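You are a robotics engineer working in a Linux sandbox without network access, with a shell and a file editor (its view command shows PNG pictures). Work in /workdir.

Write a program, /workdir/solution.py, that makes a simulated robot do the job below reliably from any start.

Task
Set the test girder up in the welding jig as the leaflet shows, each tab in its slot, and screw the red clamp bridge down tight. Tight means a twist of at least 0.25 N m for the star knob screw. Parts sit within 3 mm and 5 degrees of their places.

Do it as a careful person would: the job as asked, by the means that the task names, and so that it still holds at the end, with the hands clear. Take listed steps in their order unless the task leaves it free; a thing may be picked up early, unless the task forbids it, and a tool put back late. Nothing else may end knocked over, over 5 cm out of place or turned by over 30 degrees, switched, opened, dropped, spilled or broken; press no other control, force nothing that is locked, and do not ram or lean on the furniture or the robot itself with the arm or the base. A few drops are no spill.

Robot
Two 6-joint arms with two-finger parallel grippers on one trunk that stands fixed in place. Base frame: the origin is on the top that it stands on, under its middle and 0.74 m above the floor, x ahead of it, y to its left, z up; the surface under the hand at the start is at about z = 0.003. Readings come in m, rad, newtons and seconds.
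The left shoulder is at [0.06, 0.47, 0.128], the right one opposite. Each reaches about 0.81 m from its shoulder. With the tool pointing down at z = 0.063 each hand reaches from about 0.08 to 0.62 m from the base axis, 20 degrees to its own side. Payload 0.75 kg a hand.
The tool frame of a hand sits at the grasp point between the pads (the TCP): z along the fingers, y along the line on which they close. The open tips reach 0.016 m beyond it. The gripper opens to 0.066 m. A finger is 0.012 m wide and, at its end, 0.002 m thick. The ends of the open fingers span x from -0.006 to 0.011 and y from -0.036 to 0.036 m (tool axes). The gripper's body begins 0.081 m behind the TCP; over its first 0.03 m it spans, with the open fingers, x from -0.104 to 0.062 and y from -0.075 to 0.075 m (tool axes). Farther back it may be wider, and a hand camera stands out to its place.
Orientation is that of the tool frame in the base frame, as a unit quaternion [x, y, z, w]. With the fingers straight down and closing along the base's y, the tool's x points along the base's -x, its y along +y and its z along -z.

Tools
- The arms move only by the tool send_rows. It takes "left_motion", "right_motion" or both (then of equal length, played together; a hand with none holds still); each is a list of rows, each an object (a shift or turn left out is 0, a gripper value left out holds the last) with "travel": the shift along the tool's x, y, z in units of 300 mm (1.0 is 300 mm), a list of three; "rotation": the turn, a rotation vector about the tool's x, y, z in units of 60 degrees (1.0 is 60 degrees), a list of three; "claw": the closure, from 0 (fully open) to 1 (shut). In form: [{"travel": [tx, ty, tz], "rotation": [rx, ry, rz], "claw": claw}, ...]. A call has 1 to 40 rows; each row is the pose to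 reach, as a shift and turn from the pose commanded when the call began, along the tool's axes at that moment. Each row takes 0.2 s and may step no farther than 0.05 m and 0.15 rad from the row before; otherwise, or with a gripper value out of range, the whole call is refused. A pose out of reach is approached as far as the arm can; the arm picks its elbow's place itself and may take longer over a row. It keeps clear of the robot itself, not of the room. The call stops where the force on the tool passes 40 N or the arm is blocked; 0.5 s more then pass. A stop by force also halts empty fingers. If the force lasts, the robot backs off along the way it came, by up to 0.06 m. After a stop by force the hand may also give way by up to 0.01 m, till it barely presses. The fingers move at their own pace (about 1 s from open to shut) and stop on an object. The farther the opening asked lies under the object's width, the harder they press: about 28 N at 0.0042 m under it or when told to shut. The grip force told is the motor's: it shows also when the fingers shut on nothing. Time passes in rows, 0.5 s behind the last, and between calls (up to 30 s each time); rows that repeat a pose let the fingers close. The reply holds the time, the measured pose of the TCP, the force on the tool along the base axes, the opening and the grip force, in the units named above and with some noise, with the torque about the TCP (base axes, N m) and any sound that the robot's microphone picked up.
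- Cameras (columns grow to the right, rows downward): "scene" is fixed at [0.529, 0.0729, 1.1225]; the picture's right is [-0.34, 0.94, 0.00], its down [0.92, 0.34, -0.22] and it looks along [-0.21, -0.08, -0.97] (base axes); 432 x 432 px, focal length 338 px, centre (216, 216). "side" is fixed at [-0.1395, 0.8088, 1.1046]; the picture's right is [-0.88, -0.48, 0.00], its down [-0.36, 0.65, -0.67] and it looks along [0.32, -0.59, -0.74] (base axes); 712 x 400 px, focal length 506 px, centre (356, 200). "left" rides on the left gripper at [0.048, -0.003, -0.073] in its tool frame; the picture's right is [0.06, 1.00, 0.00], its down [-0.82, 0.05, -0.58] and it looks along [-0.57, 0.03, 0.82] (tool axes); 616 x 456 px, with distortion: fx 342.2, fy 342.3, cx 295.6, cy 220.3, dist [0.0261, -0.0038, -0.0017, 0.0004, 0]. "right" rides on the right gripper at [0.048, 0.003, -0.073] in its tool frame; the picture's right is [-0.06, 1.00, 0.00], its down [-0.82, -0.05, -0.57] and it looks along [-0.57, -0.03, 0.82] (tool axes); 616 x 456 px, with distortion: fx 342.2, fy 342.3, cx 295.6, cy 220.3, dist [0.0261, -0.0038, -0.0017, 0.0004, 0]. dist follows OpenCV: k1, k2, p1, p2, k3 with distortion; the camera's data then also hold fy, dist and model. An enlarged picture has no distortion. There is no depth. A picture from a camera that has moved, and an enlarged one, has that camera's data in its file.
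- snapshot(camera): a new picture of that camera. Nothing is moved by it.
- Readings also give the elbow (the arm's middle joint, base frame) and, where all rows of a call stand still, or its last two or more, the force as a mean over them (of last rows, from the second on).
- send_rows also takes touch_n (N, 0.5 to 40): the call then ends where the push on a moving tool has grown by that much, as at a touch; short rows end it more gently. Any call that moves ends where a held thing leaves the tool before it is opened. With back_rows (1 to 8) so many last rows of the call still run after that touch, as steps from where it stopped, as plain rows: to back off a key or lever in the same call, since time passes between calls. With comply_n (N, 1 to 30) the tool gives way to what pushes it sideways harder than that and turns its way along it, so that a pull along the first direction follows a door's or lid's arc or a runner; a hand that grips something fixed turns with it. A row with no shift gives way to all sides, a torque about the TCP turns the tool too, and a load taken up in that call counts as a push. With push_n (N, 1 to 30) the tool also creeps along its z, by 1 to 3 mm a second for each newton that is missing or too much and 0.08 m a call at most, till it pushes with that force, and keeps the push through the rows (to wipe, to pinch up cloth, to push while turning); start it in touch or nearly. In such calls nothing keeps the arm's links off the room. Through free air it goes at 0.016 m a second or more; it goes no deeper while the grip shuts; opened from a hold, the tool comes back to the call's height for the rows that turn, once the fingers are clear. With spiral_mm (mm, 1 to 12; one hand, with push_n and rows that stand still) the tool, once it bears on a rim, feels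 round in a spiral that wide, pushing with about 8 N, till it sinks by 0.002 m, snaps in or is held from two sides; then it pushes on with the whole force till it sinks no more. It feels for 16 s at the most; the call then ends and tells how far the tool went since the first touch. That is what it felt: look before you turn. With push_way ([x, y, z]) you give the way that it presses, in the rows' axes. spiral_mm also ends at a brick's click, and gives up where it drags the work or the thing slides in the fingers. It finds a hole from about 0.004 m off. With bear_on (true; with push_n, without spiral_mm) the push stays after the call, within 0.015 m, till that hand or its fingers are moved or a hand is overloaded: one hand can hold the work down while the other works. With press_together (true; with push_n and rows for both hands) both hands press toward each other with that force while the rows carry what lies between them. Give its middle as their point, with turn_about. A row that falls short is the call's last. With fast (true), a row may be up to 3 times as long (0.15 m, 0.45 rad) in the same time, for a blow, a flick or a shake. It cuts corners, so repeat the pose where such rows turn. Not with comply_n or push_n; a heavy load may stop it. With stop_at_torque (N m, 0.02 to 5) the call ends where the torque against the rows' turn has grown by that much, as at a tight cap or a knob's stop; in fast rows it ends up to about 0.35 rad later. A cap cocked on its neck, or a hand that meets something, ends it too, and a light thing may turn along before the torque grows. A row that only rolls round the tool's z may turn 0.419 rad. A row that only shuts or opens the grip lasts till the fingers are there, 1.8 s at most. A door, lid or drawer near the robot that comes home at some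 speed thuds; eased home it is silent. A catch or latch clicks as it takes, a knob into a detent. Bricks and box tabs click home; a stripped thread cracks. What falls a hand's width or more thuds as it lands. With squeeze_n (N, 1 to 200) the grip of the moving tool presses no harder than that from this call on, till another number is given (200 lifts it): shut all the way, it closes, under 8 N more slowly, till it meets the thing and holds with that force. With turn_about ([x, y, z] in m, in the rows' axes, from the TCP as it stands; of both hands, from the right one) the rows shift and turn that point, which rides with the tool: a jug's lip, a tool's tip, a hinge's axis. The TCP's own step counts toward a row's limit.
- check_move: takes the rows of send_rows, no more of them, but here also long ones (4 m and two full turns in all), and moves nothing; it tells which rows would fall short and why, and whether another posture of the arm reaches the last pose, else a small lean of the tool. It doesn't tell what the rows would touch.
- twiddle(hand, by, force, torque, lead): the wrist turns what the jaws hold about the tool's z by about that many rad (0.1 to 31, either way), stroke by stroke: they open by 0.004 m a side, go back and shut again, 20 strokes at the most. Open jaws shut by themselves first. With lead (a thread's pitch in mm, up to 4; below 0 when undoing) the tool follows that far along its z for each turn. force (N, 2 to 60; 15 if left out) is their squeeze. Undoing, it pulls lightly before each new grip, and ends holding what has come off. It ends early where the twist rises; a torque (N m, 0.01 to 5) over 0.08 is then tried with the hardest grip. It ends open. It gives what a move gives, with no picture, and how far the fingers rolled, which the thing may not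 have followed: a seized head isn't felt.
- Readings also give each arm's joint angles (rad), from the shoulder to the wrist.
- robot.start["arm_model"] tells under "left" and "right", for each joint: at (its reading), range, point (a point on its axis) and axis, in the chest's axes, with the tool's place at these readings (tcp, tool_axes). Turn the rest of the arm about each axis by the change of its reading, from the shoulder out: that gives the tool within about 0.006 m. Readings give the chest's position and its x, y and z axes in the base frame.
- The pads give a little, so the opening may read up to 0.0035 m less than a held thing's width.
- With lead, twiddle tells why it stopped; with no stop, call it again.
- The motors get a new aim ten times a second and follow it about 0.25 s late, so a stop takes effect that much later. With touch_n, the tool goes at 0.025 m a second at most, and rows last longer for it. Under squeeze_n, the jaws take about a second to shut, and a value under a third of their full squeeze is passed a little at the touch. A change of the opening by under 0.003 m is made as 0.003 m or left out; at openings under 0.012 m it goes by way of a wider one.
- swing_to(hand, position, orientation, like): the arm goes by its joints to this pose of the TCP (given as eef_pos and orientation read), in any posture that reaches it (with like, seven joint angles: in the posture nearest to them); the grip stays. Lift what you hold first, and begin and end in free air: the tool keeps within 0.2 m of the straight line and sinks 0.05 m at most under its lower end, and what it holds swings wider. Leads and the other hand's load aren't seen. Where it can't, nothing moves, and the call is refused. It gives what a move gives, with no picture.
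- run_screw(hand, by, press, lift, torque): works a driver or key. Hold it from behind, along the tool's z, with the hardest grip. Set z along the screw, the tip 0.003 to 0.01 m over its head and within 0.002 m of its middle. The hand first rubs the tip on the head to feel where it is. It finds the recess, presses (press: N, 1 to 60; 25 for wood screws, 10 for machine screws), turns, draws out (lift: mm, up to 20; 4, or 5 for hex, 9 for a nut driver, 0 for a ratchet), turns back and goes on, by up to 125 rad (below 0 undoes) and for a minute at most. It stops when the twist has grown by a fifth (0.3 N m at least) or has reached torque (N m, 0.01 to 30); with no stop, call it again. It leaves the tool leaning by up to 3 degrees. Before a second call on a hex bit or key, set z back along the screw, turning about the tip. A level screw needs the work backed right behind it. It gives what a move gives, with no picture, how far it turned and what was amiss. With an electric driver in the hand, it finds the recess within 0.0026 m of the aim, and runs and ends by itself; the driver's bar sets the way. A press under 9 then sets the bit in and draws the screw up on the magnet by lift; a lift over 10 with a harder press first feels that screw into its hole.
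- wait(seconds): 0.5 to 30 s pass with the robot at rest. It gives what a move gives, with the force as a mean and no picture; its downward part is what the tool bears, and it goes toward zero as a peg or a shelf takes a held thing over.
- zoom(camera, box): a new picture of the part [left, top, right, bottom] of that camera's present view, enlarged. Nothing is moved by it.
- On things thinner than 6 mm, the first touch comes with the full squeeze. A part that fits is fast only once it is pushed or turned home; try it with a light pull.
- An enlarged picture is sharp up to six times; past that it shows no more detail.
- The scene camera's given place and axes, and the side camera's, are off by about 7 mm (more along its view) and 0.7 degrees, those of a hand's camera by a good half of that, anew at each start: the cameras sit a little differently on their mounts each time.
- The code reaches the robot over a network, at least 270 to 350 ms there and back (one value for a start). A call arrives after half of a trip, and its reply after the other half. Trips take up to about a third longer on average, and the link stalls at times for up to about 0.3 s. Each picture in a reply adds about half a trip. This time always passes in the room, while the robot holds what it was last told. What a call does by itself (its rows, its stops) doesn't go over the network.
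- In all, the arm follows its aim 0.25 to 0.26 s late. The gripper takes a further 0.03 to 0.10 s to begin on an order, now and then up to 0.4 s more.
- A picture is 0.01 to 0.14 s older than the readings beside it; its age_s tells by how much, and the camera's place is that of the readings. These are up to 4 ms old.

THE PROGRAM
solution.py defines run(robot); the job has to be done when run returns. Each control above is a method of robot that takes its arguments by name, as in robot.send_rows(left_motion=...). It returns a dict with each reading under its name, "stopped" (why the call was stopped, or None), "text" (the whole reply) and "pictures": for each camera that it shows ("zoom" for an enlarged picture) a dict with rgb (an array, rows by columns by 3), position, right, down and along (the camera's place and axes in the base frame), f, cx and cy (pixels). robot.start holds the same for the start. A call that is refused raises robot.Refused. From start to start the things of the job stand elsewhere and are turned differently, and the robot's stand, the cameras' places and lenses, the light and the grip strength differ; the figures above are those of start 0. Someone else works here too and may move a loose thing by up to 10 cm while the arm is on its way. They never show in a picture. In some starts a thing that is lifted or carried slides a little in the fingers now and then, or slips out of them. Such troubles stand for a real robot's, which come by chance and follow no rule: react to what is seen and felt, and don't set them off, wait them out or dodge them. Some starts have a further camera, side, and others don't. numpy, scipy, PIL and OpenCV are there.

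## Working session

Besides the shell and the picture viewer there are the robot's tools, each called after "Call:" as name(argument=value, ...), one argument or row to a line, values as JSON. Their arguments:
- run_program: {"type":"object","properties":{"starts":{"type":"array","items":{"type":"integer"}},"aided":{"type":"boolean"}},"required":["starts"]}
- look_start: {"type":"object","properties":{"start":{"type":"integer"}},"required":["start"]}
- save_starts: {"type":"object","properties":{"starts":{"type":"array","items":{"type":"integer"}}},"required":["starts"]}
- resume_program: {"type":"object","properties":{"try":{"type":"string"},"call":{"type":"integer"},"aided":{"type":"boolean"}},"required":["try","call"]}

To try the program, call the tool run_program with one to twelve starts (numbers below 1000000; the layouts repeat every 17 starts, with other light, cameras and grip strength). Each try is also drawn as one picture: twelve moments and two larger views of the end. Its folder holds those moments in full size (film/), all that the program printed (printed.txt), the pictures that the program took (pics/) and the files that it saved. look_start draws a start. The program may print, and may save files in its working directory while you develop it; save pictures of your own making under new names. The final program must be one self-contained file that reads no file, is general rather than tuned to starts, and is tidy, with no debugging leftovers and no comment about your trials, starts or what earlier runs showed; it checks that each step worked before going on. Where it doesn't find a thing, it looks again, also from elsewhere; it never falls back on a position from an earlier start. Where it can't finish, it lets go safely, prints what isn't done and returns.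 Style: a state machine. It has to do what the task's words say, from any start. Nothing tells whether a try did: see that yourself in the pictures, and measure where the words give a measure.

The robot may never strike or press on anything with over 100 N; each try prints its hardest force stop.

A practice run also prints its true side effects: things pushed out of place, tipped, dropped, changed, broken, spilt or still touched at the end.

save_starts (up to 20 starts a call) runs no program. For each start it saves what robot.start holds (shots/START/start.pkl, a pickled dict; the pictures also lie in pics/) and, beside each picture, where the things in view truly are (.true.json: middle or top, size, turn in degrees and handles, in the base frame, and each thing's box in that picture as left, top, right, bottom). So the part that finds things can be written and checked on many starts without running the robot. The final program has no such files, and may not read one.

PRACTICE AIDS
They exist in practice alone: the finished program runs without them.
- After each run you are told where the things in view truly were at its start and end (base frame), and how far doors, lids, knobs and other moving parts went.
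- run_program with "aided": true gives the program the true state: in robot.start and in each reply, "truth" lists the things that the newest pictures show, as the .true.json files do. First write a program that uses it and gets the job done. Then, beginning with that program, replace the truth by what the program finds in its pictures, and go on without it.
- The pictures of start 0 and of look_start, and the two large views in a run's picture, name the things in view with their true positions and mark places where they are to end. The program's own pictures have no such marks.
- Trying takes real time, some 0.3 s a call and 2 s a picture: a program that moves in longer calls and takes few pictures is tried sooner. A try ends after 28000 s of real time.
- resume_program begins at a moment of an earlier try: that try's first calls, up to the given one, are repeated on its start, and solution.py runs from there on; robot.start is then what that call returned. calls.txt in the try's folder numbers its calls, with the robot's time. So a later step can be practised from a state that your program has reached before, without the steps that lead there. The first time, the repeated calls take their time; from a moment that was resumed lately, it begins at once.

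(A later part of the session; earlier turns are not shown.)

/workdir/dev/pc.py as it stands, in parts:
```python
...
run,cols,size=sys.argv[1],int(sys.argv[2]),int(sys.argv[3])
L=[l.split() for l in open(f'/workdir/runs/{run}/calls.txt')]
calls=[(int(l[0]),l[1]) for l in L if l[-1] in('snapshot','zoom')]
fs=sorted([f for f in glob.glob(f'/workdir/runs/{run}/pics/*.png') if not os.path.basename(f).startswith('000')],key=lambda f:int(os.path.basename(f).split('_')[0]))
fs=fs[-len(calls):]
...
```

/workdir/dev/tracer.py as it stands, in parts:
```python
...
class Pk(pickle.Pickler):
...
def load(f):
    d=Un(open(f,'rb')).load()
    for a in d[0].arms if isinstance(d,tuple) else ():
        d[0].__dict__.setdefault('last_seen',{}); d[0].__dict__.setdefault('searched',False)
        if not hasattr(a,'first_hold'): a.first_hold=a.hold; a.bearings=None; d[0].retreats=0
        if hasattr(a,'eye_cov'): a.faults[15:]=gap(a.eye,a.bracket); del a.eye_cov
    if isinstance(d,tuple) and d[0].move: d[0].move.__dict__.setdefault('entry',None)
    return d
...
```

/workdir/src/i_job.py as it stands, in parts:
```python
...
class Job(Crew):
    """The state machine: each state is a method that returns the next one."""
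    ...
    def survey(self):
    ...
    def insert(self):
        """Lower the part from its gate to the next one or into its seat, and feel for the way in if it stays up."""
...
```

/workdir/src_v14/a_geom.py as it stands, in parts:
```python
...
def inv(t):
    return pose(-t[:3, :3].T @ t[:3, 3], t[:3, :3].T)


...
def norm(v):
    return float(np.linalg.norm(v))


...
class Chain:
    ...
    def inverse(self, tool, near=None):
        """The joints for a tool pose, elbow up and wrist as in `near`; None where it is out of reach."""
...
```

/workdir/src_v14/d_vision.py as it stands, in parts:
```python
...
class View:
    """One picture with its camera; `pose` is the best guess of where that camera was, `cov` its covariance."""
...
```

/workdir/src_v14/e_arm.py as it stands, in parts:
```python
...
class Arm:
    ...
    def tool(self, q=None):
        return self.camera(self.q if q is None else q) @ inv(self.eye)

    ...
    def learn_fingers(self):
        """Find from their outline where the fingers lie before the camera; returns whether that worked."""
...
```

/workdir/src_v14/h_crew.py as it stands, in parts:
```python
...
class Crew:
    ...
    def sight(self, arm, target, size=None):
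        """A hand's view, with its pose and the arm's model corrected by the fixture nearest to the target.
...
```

```bash
cd /workdir; cat dev/tracer.py; cat runs/040_start311/pics/827_right.json; grep -n "SCREW\|KNOB" src/c_models.py
```

```text
"""Logging and checkpoints for practice runs."""
import sys,os,pickle,time,traceback,io
os.environ['OMP_NUM_THREADS']=os.environ['OPENBLAS_NUM_THREADS']='1'
sys.path[:0]=['/workdir/src','/workdir/dev']
import numpy as np, cv2
cv2.setNumThreads(1)
import a_geom,b_shape,c_models,d_vision,e_arm,f_world,g_plan,h_crew,i_job
from i_job import *
MODS=[a_geom,b_shape,c_models,d_vision,e_arm,f_world,g_plan,h_crew,i_job]
np.set_printoptions(precision=2,suppress=True,linewidth=200)
LOG=None; T0=time.time(); JOB=None; BOT=None
def log(*a):
    if LOG: print('%4d %5.0f'%(BOT.n,time.time()-T0),*a,file=LOG,flush=True)
class Bot:
    def __init__(s,r,n=0): s.r=r; s.n=n; s.start=r.start; s.Refused=r.Refused; s.last=None; s.t=0
    def __getattr__(s,name):
        f=getattr(s.r,name)
        def call(**kw):
            r=f(**kw); s.n+=1
            if 'time' in r: s.last=r
            note_truth(r)
            odd={k:v for k,v in kw.items() if not k.endswith('motion') and k not in('camera','box')}
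            txt=[l for l in r['text'].split('\n') if l and not any(l.startswith(p) for p in('time','left_','right_','chest','picture','Picture','left joints allow','right joints allow')) and 'joints allow' not in l]
            odd.pop('stop_at_torque',0)
            if name not in('snapshot','zoom','swing_to') and (odd or r.get('stopped') or txt): log('   call',name,{k:np.round(v,2).tolist() if not isinstance(v,str) else v for k,v in odd.items()},r.get('stopped'),' | '.join(txt)[:700])
            return r
        return call
def registry():
    reg={}
    for k,v in vars(i_job).items():
        if isinstance(v,Shape): reg[k]=v
        if isinstance(v,Kind):
            reg[k]=v; reg[k+'.shape']=v.shape
            for i,g in enumerate(v.grips): reg['%s.%d'%(k,i)]=g
    for k,v in FINGERS.items(): reg['finger%d'%k]=v
    return reg
REG=registry(); IDS={id(v):k for k,v in REG.items()}
class Pk(pickle.Pickler):
    def persistent_id(s,o):
        if isinstance(o,Bot): return 'bot'
        if isinstance(o,np.ndarray) and o.ndim==3 and o.size>1e5: return 'img'
        return IDS.get(id(o))
class Un(pickle.Unpickler):
    def persistent_load(s,k): return BOT if k=='bot' else None if k=='img' else REG.get(k)
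def load(f):
    d=Un(open(f,'rb')).load()
    for a in d[0].arms if isinstance(d,tuple) else ():
        d[0].__dict__.setdefault('last_seen',{}); d[0].__dict__.setdefault('searched',False)
        if not hasattr(a,'first_hold'): a.first_hold=a.hold; a.bearings=None; d[0].retreats=0
        if hasattr(a,'eye_cov'): a.faults[15:]=gap(a.eye,a.bracket); del a.eye_cov
    if isinstance(d,tuple) and d[0].move: d[0].move.__dict__.setdefault('entry',None)
    return d
def mm(v): return np.round(np.asarray(v)*1000,1)
def step(g): return '%s %s°'%(mm(g[:3]),np.round(np.degrees(g[3:]),1))
def patch(cls,name):
    def deco(f):
        old=getattr(cls,name); setattr(cls,name,lambda s,*a,**k:f(old,s,*a,**k))
    return deco
FITS=[]
_align=d_vision.align
def align2(*a):
    f=_align(*a); FITS.append(f); del FITS[:-60]; return f
for m in MODS[3:]: m.align=align2
def keep(tag,view,bodies,others,extra=None):
    if os.path.isdir('fit'):
        Pk(open('fit/%04d_%s.pkl'%(getattr(view,'n',BOT.n),tag),'wb')).dump(dict(view=view,bodies=bodies,others=others,extra=extra))
@patch(Arm,'look')
def _(old,s,*a,**k):
    v=old(s,*a,**k); v.n=BOT.n; v.hand=s.hand; return v
@patch(World,'anchor')
def _(old,s,view,fixture,*loose):
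    p,cov=view.pose,view.cov; r=old(s,view,fixture,*loose); f=FITS[-1]
    if r or f.extent: log('   anchor',getattr(view,'hand','scene'),fixture.name,'OK' if r else 'FAIL','s%.2f a%d st%.1f'%(f.support,f.amount,f.strain),step(gap(p,view.pose)))
    B=[fixture]+[p for p in s.parts if p.seat and p.kind not in (SCREW,*loose) and fixture is s.jig]
    if r or f.extent: keep('anchor',view,B,s.bodies(*B),(p,cov))
    return r
@patch(World,'track')
def _(old,s,views,part,*guesses,**kw):
    p=part.pose; del FITS[:]; r=old(s,views,part,*guesses,**kw); ns=len(part.kind.spins); F=FITS[-len(guesses)*ns:]
    F=[max(F[i*ns:i*ns+ns],key=lambda f:f.merit) for i in range(len(guesses))]
    k=int(np.argmax([f.merit-g[2] for f,g in zip(F,guesses)])); f=F[k]
    log('   track','+'.join(getattr(v,'hand','scene')[0] for v in views),part.name,r and True,'g%d'%k,'m'+'/'.join('%.0f'%f.merit for f in F),'s%.2f a%d st%.1f'%(f.support,f.amount,f.strain),step(gap(p,part.pose)) if r else '',*(['slip']+['%.1f'%(norm(x[:3])*1000) for x in f.slips] if kw.get('slack') else []),'at',mm(part.spot),true_error(s,part))
    for v in views: keep('track_'+part.name.split()[-1]+('_seated' if part.seat else ''),v,[part],s.bodies(part),(p,guesses,kw))
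    return r
TRUTH={}
WORDS={'stop disc':'disc','brass stud':'stud','web':'web plate'}
def true_error(w,part):
    if not TRUTH or not w.jig: return ''
    def centre(p):
        return p.middle
    pairs=[]
    for p in w.parts:
        if p.seat and p.kind is DISC:
            c=[np.array(t['centre']) for t in TRUTH.get('discs',[])]
            if c:
                t=min(c,key=lambda t:norm(t-p.middle))
                if norm(t-p.middle)<0.02: pairs.append((apply(p.seat.pose,p.shape.middle),t))
    if len(pairs)<3: pairs=TRUTH.get('pairs',[])
    if len(pairs)<3: return ''
    a,b=np.array(pairs).transpose(1,0,2); za,zb=(a-a.mean(0))[:,:2]@(1,1j),(b-b.mean(0))[:,:2]@(1,1j)
    R=rot(Z*np.angle(np.vdot(za,zb))); est=R@(part.middle-a.mean(0))+b.mean(0)
    c=[t for t in TRUTH.get('now',[]) if WORDS.get(part.name,part.name) in t['name']]
    if not c: return ''
    t=min(c,key=lambda t:norm(np.array(t['centre'])-est))
    return 'ERR %s tilt %s/%.0f'%(mm((est-t['centre'])@w.jig.pose[:3,:3]),t['tilt'],np.degrees(min(angle(part.pose[:3,2],Z),angle(part.pose[:3,2],-Z))))
def register(job,start):
    T=start.get('truth'); pairs=[]
    if not T: return
    T=T if isinstance(T,list) else T.get('things',[])
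    for it in range(2):
        off=np.median([t-m for m,t in pairs],axis=0) if pairs else 0; pairs=[]
        for p in job.world.parts:
            c=[np.array(t['centre']) for t in T if WORDS.get(p.name,p.name) in t['name']]
            if c and p.kind in (DISC,STUD,WEB,TOP_FLANGE,BOTTOM_FLANGE):
                t=min(c,key=lambda t:norm(t-p.middle-off))
                if norm(t-p.middle-off)<(0.012 if it else 0.035): pairs.append((p.middle,t))
    TRUTH['pairs']=pairs
def note_truth(r):
    T=r.get('truth')
    if not T or not r.get('pictures'): return
    T=T if isinstance(T,list) else T.get('things',[])
    now={(t['name'],tuple(np.round(t['centre'],2))):t for t in T}
    TRUTH['now']=list(T)+[t for t in TRUTH.get('prev',[]) if not any(u['name']==t['name'] and norm(np.array(u['centre'])-t['centre'])<0.015 for u in T)]
    TRUTH['prev']=list(T)
    D=[t for t in T if 'disc' in t['name']]
    TRUTH['discs']=D+[t for t in TRUTH.get('discs',[]) if not any(norm(np.array(u['centre'])-t['centre'])<0.02 for u in D)]
@patch(World,'find')
def _(old,s,views,kind,*a,**k):
    for view in views: keep('find_'+kind.name.split()[-1],view,[],s.bodies(),(kind,a,k,s))
    t=time.process_time(); r=old(s,views,kind,*a,**k)
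    log('   find',len(views),kind.name,'%.1fs'%(time.process_time()-t),*['%.2f%s t%d'%(p.merit,mm(p.spot).round(),np.degrees(angle(p.pose[:3,2],Z)))+' '+true_error(s,p) for p in r]); return r
@patch(Arm,'learn_fingers')
def _(old,s):
    r=old(s); log('   fingers',s.hand,r,' '.join('%.2f'%f.support for f in FITS[-18:]),step(gap(s.mount,s.eye))); return r
@patch(Arm,'follow')
def _(old,s,way,*a,**k):
    old(s,way,*a,**k); log('   follow',s.hand,len(way),'miss',step(gap(s.tool(way[-1]),s.tool())),'at',mm(s.tool()[:3,3]).round(),'w%.1f'%(s.width*1000),'F',np.round(BOT.last[s.hand+'_ft_force']))
@patch(Arm,'spread_fingers')
def _(old,s,w,*a,**k):
    t=s.tool(); old(s,w,*a,**k); log('   claw',s.hand,'%.1f -> %.1f'%(w*1000,s.width*1000),'moved',step(gap(t,s.tool())))
@patch(Job,'gauge')
def _(old,s,arm,gate=None,*a):
    h=arm.hold; r=old(s,arm,gate,*a); p=arm.load
    if gate is not None:
        G=s.goal(gate,0); toes=Body(p.shape,G).toes; d=(apply(p.pose,toes)-apply(G,toes))@s.world.jig.pose[:3,:3]
        log('  GAUGE toes',mm(d.mean(0)),'turn',np.round(np.degrees(gap(G,p.pose)[3:])@s.world.jig.pose[:3,:3],1),'hold',step(gap(h,arm.hold)))
    else: log('  HOLD',step(gap(h,arm.hold)))
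    return r
@patch(Arm,'advance')
def _(old,s,tool,way,*a):
    n=BOT.n; r=old(s,tool,way,*a); log('   advance',s.hand,BOT.n-n,'short %.1f'%(r*1000),'miss',step(gap(tool,s.tool())),'w%.1f'%(s.width*1000),'F',np.round(BOT.last[s.hand+'_ft_force'])); return r
@patch(Arm,'roll')
def _(old,s,to,*a,**k):
    t=s.tool(); r=old(s,to,*a,**k); log('   roll',s.hand,'to %.2f q %.3f twist %.2f'%(to,s.q[5],s.twist),mm(gap(t,s.tool())[:3]),'w%.1f'%(s.width*1000),'CUT' if r else ''); return r
@patch(Arm,'sync')
def _(old,s):
    t=s.tool(); n=BOT.n; old(s); log('   sync',s.hand,'OK' if BOT.n>n else 'REFUSED',step(gap(t,s.tool())))
@patch(Arm,'learn_friction')
def _(old,s,before,moved):
    print(s.hand,s.load.name.replace(' ','_') if s.load else '-',*np.round(np.r_[s.q,s.command-s.q,s.heading,moved],4),file=open('lead.txt','a')); old(s,before,moved)
def describe(job):
    m=job.move
    if not m: return ''
    lean=lambda s:np.degrees(angle(s.tool[:3,2],-Z)) if s else -1
    return '%s %s %s -> %s %s lean %d/%d cost %.1f'%(m.pick.arm.hand,m.part.name,mm(m.part.spot).round(),m.seat.on.name if m.seat.on else 'table',mm(m.seat.local[:3,3]).round(),lean(m.pick),lean(m.place),m.cost)
STATES=[n for n in('survey learn_arms choose search shove reseat retrace inspect grasp straighten carry offer line_up insert set_down release verify tighten turn pull_tight recover put_back look_over finish give_up').split() if hasattr(Job,n)]
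STOP=[None]
def hook(name):
    @patch(Job,name)
    def _(old,s):
        Pk(open('ck/%04d_%s.pkl'%(BOT.n,name),'wb')).dump((s,name,BOT.n))
        log('==',name,describe(s) if name in('inspect','grasp') else '')
        if STOP[0] and STOP[0](s,name): log('STOP'); return None
        t=time.process_time(); m=s.move
        try: r=old(s)
        except Trouble as e: log('!! TROUBLE',e); raise
        if name=='learn_arms': register(s,BOT.start)
        if name=='verify' and m: log('  VERIFY',m.part.name,'LEANS' if m.part.leans else 'seated' if m.part.seat else 'not seated',step(gap(m.seat.pose,m.part.twin_near(m.seat.pose))))
        if time.process_time()-t>8: log('   cpu %.0f s'%(time.process_time()-t))
        return r
for n in STATES: hook(n)
RESTEP=True
def restep(job):
    new=leaflet_steps(job.world.jig) if job.world.jig else []
    for a,b in zip(sum(job.world.steps,[]),sum(new,[])): a.gates,a.local=b.gates,b.local
def begin(robot,ck=None):
    global LOG,BOT,T0
    T0=time.time(); LOG=open('log.txt','w'); BOT=Bot(robot)
    for d in('ck','fit'): os.makedirs(d,exist_ok=True)
    if ck is None: job=Job(BOT); return job,job.wake
    job,name,BOT.n=load(ck); job.planner.__class__=Planner
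    for p in job.world.parts: p.shape=p.kind.shape
    if RESTEP: restep(job)
    for a in job.arms: a.read(robot.start) if 'time' in robot.start else None
    for a in job.arms:
        if not hasattr(a,'friction'): a.friction=FRICTION.copy(); a.sync()
    for b,sh in((job.world.rack,RACK),(job.world.block,BLOCK)):
        if b: b.shape=sh
    return job,getattr(job,name)
def go(robot,ck=None,stop=None,state=None):
    job,first=begin(robot,ck); STOP[0]=stop
    try: job.run(getattr(job,state) if state else first)
    except Exception: log(traceback.format_exc()); print(traceback.format_exc()[-400:])
    print('calls',BOT.n,'real %d s cpu %d s'%(time.time()-T0,time.process_time()),'seated',sum(bool(p.seat) for p in job.world.parts))
    return job
{"position": [0.237, -0.0039, 0.3495], "right": [0.9947, -0.0546, -0.0874], "down": [-0.0904, -0.8695, -0.4857], "along": [-0.0494, 0.4909, -0.8698], "f": 342.2, "cx": 295.6, "cy": 220.3, "fy": 342.3, "dist": [0.0261, -0.0038, -0.0017, 0.0004, 0], "model": "radial", "age_s": 0.096}11:SCREW_HOLES = [(0, -76, 46), (0, -151, 46)]
58:    for hole in SCREW_HOLES:
310:DISC, STUD, WEB, BRIDGE, SCREW = disc_kind(), stud_kind(), web_kind(), bridge_kind(), screw_kind()
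316:KNOB = Grip(at(z=28, turn=axes_from(Y, -Z)), 38 * MM, 0)
```

```bash
cd /workdir; sed -n 100,135p src/c_models.py; sed -n 255,319p src/c_models.py; head -60 runs/040_start311/calls.txt | tr '\n' ';'
```

```text
    for a, b, inward in (((-0.96, -0.09, 15.82), (7, -0.05, 15.82), (0, 0, -1)),
                         ((-0.96, -0.09, 15.82), (-17.89, 4.68, -30), (1, 1, 0)),
                         ((8.92, 1.64, 15.82), (15.09, 15.04, -15), (-1, -1, 0))):
        s.edge(a * flip, b * flip, face, face, inward * flip)
    cuts = [((-1, 8.9), (0, 1.7), 15.8), ((-12.4, 15.1), (3.1, 15), -15), ((-24, 22), (5, 36), -81)]
    for pair in zip(cuts, cuts[1:]):
        s.solid([(x, side * y, z) for xs, ys, z in pair for x in xs for y in ys])
    return s.done(4)


JIG, RACK, BLOCK, LEAFLET = jig_shape(), rack_shape(), block_shape(), leaflet_shape()
HAND_CAMERA, FINGERTIPS = np.array([48, 0, -73]) * MM, np.array([4, 0, 15.8]) * MM
FINGERS = {side: finger_shape(side) for side in (-1, 1)}
PALM = boxes(((-30, 62), (-75, 75), (-111, -81)), ((-104, -30), (-35, 35), (-140, -81)),
             ((34, 66), (-22, 22), (-100, -74)), ((-45, 45), (-42, 42), (-225, -111)), grain=12)
FOREARM = boxes(((-30, 30), (-35, 35), (100, 300)), ((-42, 42), (-52, 52), (-40, 100)))
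UPPER_ARM = boxes(((-65, 35), (-55, 55), (0, 330)))
ARM_BASE = columns((108, (0, 0), (0, 22)), (85, (0, 22), (0, 75)), (72, (0, 75), (0, 150)))
POLE = columns((50, (0, 0), (0, 60)), (34, (0, 60), (0, 100)), (24, (0, 100), (-165, 530)),
               (50, (-165, 530), (-130, 750)))
# The robot lets no hand into this cylinder round an arm's foot.
GUARD_RADIUS, GUARD_HEIGHT = 118 * MM, 90 * MM


# ---------------------------------------------------------------- the parts

class Grip:
    """A way to hold a part: the tool's pose in the part's frame, the width between the pads and a cost."""

    def __init__(self, tool, width, cost):
        self.tool, self.width, self.cost = tool, width, cost


class Kind:
    """A sort of part.

                leaning(25, 50, 72) + leaning(0, 25, 50, 72, first=tipped(Y, 90)),
                lookalikes=[at(z=height / 2, turn=tipped(Y, turn)) @ at(z=-height / 2) for turn in (90, 180, 270)])
    for x in (0, -4, 4) if width < 40 else (0,):
        kind.hold((x, 0, height - 16), Y, -Z, thick, LEANS[:5], 0.3 * (width > 40) + 0.1 * bool(x))
    kind.hold((0, 0, height - 16), X, -Z, width, LEANS[:6], 0.5 * (width < 40))
    kind.hold((0, 0, 14), Y, Z, thick, (0, 40), 2)
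    for z in (18, height - 22):
        kind.hold((14 - width / 2, 0, z), Y, X, thick, (0, 40), 2)
        kind.hold((0, thick / 2 - 0.5, z), X, Y, width, (0, 30, 45), 2)
    return kind


def bridge_kind():
    s = Shape(RED)
    s.box((-74, 74), (-12, 12), (72, 85))
    for side in (-1, 1):
        s.box(sorted((side * 64, side * 74)), (-12, 12), (0, 72))
        s.box(sorted((side * 28.7, side * 41)), (-12, 12), (67, 72), weight=0.5)
        s.mark((side * 50, 0, 85), 5.5, RED, False)
        s.mark((side * 50, 0, 72), 5.5, RED, False, -Z)
    rests = [(UPRIGHT, 180), (tipped(X, 90), 360), (tipped(X, 180), 180)]
    kind = Kind("clamp bridge", s.fuse().done(), (0, 0, 78.5), TWOFOLD, rests,
                leaning(25, 65, 115) + leaning(20, first=tipped(Z, 90)))
    kind.hold((0, 0, 74.5), Y, -Z, 24, LEANS)
    for x in (0, 20):
        kind.hold((x, 0, 78.5), Y, -Z, 24, (75, 155, 180), 2 + x / 10, sunk=4)
        kind.hold((x, 0, 78.5), Z, Y, 13, (0, 20, 40), 2 + x / 10, sunk=8)
    kind.hold((20, 0, 74.5), Y, -Z, 24, LEANS, 2)
    return kind.hold((69, 0, 50), X, -Z, 10, (50, 60, 75, 90, 110, 135), 8, sunk=8)


def screw_kind():
    s = Shape(BLACK, 2)
    s.lathe([(3.95, -95.5), (4.85, -94.6), (4.85, 0)], paint=PLAIN, weight=0.8)
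    s.lathe([(10, 0), (10, 11.3)])
    rim = ((17.2, -math.pi / 7), (19.6, -0.117), (20.05, 0), (19.6, 0.117), (17.2, math.pi / 7))
    levels = ((0.87, 11.3), (1, 13.3), (1, 24), (0.89, 26.7))
    for lobe in np.arange(7) * 2 * math.pi / 7:
        s.block([(0, 0, 11.3), (0, 0, 26.7)] + [rot(Z * (lobe + aside)) @ (-radius * scale, 0, z)
                                                for radius, aside in rim for scale, z in levels])
    rests = [(tipped(Y, 82.8), 360), (tipped(Y, 180), 360 / 7)]
    kind = Kind("star knob screw", s.fuse().done(), (0, 0, 19), ROUND, rests, leaning(15, 45, 66, 105), 7)
    kind.hold((0, 0, 20), Y, -Z, 38, (0, 10, 20, 30, 40, 50, 60, 70, 82), sunk=7)
    for grip in kind.grips:
        tip_hidden = angle(apply(grip.tool, HAND_CAMERA) + Z * 95 * MM, Z) < 11 * DEG
        grip.cost += 3 * tip_hidden
    for z in (-45, -70):
        kind.hold((0, 0, z), Y, -Z, 9.5, (82, 90, 110), -z / 12, sunk=4)
    return kind.hold((0, 0, -20), Y, -Z, 9.5, (70, 82, 95, 110, 130), 2, sunk=4)


WEB_SLOTS = [(0, side * 45, 5.5, 20.7) for side in (-1, 1)]
END_SLOTS = [(0, side * 96, 30.8, 6.6) for side in (-1, 1)]
STIFFENER_SLOTS = [(x, y, 12.6, 5.5) for x in (15.5, -15.5) for y in (-28, 28)]

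DISC, STUD, WEB, BRIDGE, SCREW = disc_kind(), stud_kind(), web_kind(), bridge_kind(), screw_kind()
BOTTOM_FLANGE = flange_kind("bottom flange", WEB_SLOTS + END_SLOTS + STIFFENER_SLOTS)
TOP_FLANGE = flange_kind("top flange", WEB_SLOTS)
STIFFENER = small_plate_kind("stiffener", 24, 59, 5, 12)
END_PLATE = small_plate_kind("end plate", 56, 60, 6, 30)

KNOB = Grip(at(z=28, turn=axes_from(Y, -Z)), 38 * MM, 0)
ALONG = tipped(Z, 90)
RACK_PLACES = ([(BOTTOM_FLANGE, at(0, 0, 20)), (TOP_FLANGE, at(89.5, 0, 20)), (WEB, at(159, 0, 10, ALONG))]
               + [(END_PLATE if y < -50 else STIFFENER, at(226, y, 10)) for y in RACK_ROW])
1 1.0 s swing_to;2 2.0 s swing_to;3 6.7 s send_rows;4 13.4 s send_rows;5 13.7 s snapshot;6 14.2 s zoom;7 14.7 s zoom;8 15.2 s zoom;9 15.7 s zoom;10 16.2 s zoom;11 16.7 s zoom;12 17.2 s zoom;13 17.7 s zoom;14 41.4 s send_rows;15 41.7 s snapshot;16 43.4 s send_rows;17 43.8 s snapshot;18 45.4 s send_rows;19 45.8 s snapshot;20 51.7 s send_rows;21 52.0 s snapshot;22 58.4 s send_rows;23 58.8 s snapshot;24 62.6 s send_rows;25 62.9 s snapshot;26 72.2 s send_rows;27 74.3 s send_rows;28 74.6 s snapshot;29 81.9 s send_rows;30 82.2 s snapshot;31 89.4 s send_rows;32 89.7 s snapshot;33 95.3 s send_rows;34 97.0 s send_rows;35 97.3 s snapshot;36 98.9 s send_rows;37 99.2 s snapshot;38 101.3 s send_rows;39 101.6 s snapshot;40 108.2 s send_rows;41 108.6 s snapshot;42 115.2 s send_rows;43 115.5 s snapshot;44 125.1 s send_rows;45 128.3 s send_rows;46 128.7 s snapshot;47 137.4 s send_rows;48 137.7 s snapshot;49 146.6 s send_rows;50 147.0 s snapshot;51 152.9 s send_rows;52 153.3 s snapshot;53 159.0 s send_rows;54 163.0 s send_rows;55 163.4 s snapshot;56 166.8 s send_rows;57 168.1 s send_rows;58 168.4 s snapshot;59 171.5 s send_rows;60 173.5 s send_rows;
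```

```bash
cd /workdir; cat > dev/replay.py <<'EOF'
"""Offline replay of a built run's pictures."""
import sys,os,glob,json,pickle
sys.path.insert(0,'/workdir/dev')
import tracer
from tracer import *
class Fake:
    Refused=KeyError
    def __init__(s,run,start):
        s.start=pickle.load(open(f'/workdir/shots/{start}/start.pkl','rb')); s.n=0; s.queue=[]
        L=[l.split() for l in open(f'/workdir/runs/{run}/calls.txt')]
        calls=[int(l[0]) for l in L if l[-1] in('snapshot','zoom')]
        fs=sorted([f for f in glob.glob(f'/workdir/runs/{run}/pics/*.png') if not os.path.basename(f).startswith('000')],key=lambda f:int(os.path.basename(f).split('_')[0]))[-len(calls):]
        s.files=dict(zip(calls,fs))
    def pic(s,n):
        d=json.load(open(s.files[n][:-4]+'.json')); d['rgb']=cv2.imread(s.files[n])[...,::-1].copy(); return d
    def snapshot(s,**k):
        s.n=s.queue.pop(0); p=s.pic(s.n); return {'pictures':{k['camera']:p,'zoom':p}}
    zoom=snapshot
def whose(job,n):
    v=View(job.robot.pic(n)); name=os.path.basename(job.robot.files[n])
    best=None
    for a in job.arms:
        if 'zoom' not in name and a.hand not in name: continue
        q=a.chain.inverse(v.given@inv(a.mount),a.q)
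        if q is not None and (best is None or norm(q-a.q)<norm(best[1]-best[0].q)): best=(a,q)
    return best
def put(job,arm,n):
    v=View(job.robot.pic(n)); q=arm.chain.inverse(v.given@inv(arm.mount),arm.q)
    if q is None: q=arm.chain.inverse(v.given@inv(arm.mount))
    arm.q=q; job.robot.queue.append(n)
    if arm.load: arm.load.pose=arm.tool()@arm.hold
def setup(run,start,fingers,sights):
    r=Fake(run,start); tracer.BOT=r; tracer.LOG=sys.stdout
    job=Job(r); w=job.world
    for a in job.arms: a.q=a.rest
    r.queue=list(range(5,14)); job.travel=lambda *a:None
    job.survey()
    for a,F,S in zip(job.arms,fingers,sights):
        a.q=a.rest
        for n in F: put(job,a,n)
        def sp(width,a=a): a.width=width
        a.spread_fingers=sp; a.learn_fingers(); del a.spread_fingers
        for n in S:
            put(job,a,n); job.sight(a,w.jig.place)
        a.q=a.rest
    del job.travel
    return job
def save(job,f):
    r=job.robot; job.robot=None
    for a in job.arms: a.robot=None
    Pk(open(f,'wb')).dump(job); job.robot=r
    for a in job.arms: a.robot=r
def restore(f,run,start):
    r=Fake(run,start); tracer.BOT=r; tracer.LOG=sys.stdout
    job=load(f); job.robot=r
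    for a in job.arms: a.robot=r
    return job
EOF
cat > /tmp/r1.py <<'EOF'
import sys; sys.path.insert(0,'/workdir/dev')
from replay import *
job=setup('040_start311',311,[(15,17,19),(35,37,39)],[(21,23,25,28,30,32),(41,43,46,48,50,52)])
print(job.world.jig.pose)
save(job,'/tmp/j311.pkl')
EOF
time python /tmp/r1.py | cut -c1-200; awk 'NR>=725 && NR<=750' runs/040_start311/calls.txt | tr '\n' ';'
```

```text
725 1538.5 s snapshot;726 1544.0 s send_rows;727 1545.2 s send_rows;728 1545.6 s snapshot;729 1551.3 s send_rows;730 1551.6 s zoom;731 1556.6 s send_rows;732 1556.9 s zoom;733 1564.9 s send_rows;734 1565.2 s zoom;735 1581.4 s send_rows;736 1582.7 s send_rows;737 1583.0 s snapshot;738 1586.6 s send_rows;739 1588.7 s send_rows;740 1590.8 s send_rows;741 1592.6 s send_rows;742 1594.5 s send_rows;743 1596.4 s send_rows;744 1596.8 s snapshot;745 1607.0 s send_rows;746 1608.4 s send_rows;747 1610.5 s send_rows;748 1610.9 s zoom;749 1611.6 s snapshot;750 1616.9 s send_rows;Traceback (most recent call last):
  File "/tmp/r1.py", line 3, in <module>
    job=setup('040_start311',311,[(15,17,19),(35,37,39)],[(21,23,25,28,30,32),(41,43,46,48,50,52)])
  File "/workdir/dev/replay.py", line 37, in setup
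    job.survey()
    ~~~~~~~~~~^^
  File "/workdir/dev/tracer.py", line 57, in <lambda>
    old=getattr(cls,name); setattr(cls,name,lambda s,*a,**k:f(old,s,*a,**k))
                                                            ~^^^^^^^^^^^^^^
  File "/workdir/dev/tracer.py", line 171, in _
    Pk(open('ck/%04d_%s.pkl'%(BOT.n,name),'wb')).dump((s,name,BOT.n))
       ~~~~^^^^^^^^^^^^^^^^^^^^^^^^^^^^^^^^^^^^
FileNotFoundError: [Errno 2] No such file or directory: 'ck/0000_survey.pkl'

real	0m0.653s
user	0m0.553s
sys	0m0.052s
```

```bash
cd /workdir; sed -i "s|        Pk(open('ck/%04d_%s.pkl'%(BOT.n,name),'wb')).dump((s,name,BOT.n))|        if os.path.isdir('ck'): Pk(open('ck/%04d_%s.pkl'%(BOT.n,name),'wb')).dump((s,name,BOT.n))|" dev/tracer.py; time python /tmp/r1.py | cut -c1-200
```

```text
   0     0 == survey 
  13     1    anchor scene jig OK s0.82 a306 st2.0 [-8.6  8.7 -5.8] [-0.5 -0.3  0.1]°
  13     5    find 1 clamp bridge 2.4s 0.91[ 159. -142.   79.] t0 
  13     8    find 1 brass stud 2.6s 0.67[ 440. -208.   80.] t0 
  13    11    find 1 stop disc 2.8s 0.87[ 221. -348.   27.] t0  0.87[ 326. -474.   27.] t0  0.86[462.  60.  28.] t6  0.86[ 102. -272.   27.] t0  0.85[ 630. -203.   27.] t0  0.81[ 454. -106.   27.] t0 
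  13    19    find 1 star knob screw 8.0s 0.74[ 415. -118.   20.] t82  0.68[ 392. -441.   19.] t82 
  13    19    cpu 19 s
  19    19    fingers left True 0.95 0.94 0.96 0.95 0.94 0.96 0.95 0.97 0.87 0.95 0.97 0.87 0.97 0.86 0.94 0.97 0.86 0.94 [1.3 0.3 0.9] [-0.2  0.2  0.1]°
  21    19    anchor left jig OK s0.87 a284 st0.2 [-0.4 -0.7  1.2] [0.2 0.  0.1]°
  23    19    anchor left jig OK s0.81 a275 st0.3 [ 2.1 -1.3 -0.6] [ 0.2  0.4 -0.1]°
  25    20    anchor left jig OK s0.90 a308 st1.0 [2.5 0.2 2.8] [-0.1 -0.1 -0. ]°
  28    20    anchor left jig FAIL s0.17 a57 st5.4 [0. 0. 0.] [0. 0. 0.]°
  28    20    anchor left rack FAIL s0.03 a3 st0.9 [0. 0. 0.] [0. 0. 0.]°
  28    20    anchor left block FAIL s0.21 a7 st0.6 [0. 0. 0.] [0. 0. 0.]°
  30    20    anchor left jig OK s0.78 a250 st1.2 [ 0.9 -1.4  0.6] [ 0.1 -0.  -0. ]°
  32    20    anchor left jig OK s0.88 a291 st0.7 [-0.8  0.1 -0.1] [-0.1 -0.  -0. ]°
  39    20    fingers right True 0.85 0.88 0.91 0.85 0.88 0.91 0.89 0.91 0.78 0.89 0.91 0.78 0.91 0.78 0.89 0.91 0.78 0.89 [-1.5 -0.5 -0.5] [0.4 0.5 0.6]°
  41    20    anchor right jig OK s0.84 a279 st0.4 [-7.   0.5 -0.8] [-0.1 -1.1 -0.1]°
  43    20    anchor right jig OK s0.82 a279 st0.2 [ 1.3  0.3 -0. ] [-0.1  0.2  0. ]°
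  46    20    anchor right jig OK s0.80 a260 st3.4 [ 0.4 -1.9 -2.3] [-0.6 -0.2 -0.7]°
  48    21    anchor right jig OK s0.81 a261 st2.7 [ 3.8 -0.8  0.4] [-0.3  0.4  0.7]°
  50    21    anchor right jig OK s0.79 a256 st2.2 [-1.3 -1.2 -0.5] [-0.1  0.1 -0.2]°
  52    21    anchor right jig OK s0.77 a262 st2.8 [ 2.1  0.4 -0.6] [-0.   0.2  0.4]°
[[ 1.    0.01  0.    0.27]
 [-0.01  1.    0.    0.04]
 [ 0.    0.    1.    0.03]
 [ 0.    0.    0.    1.  ]]
real	0m21.247s
user	0m20.610s
sys	0m0.612s
```

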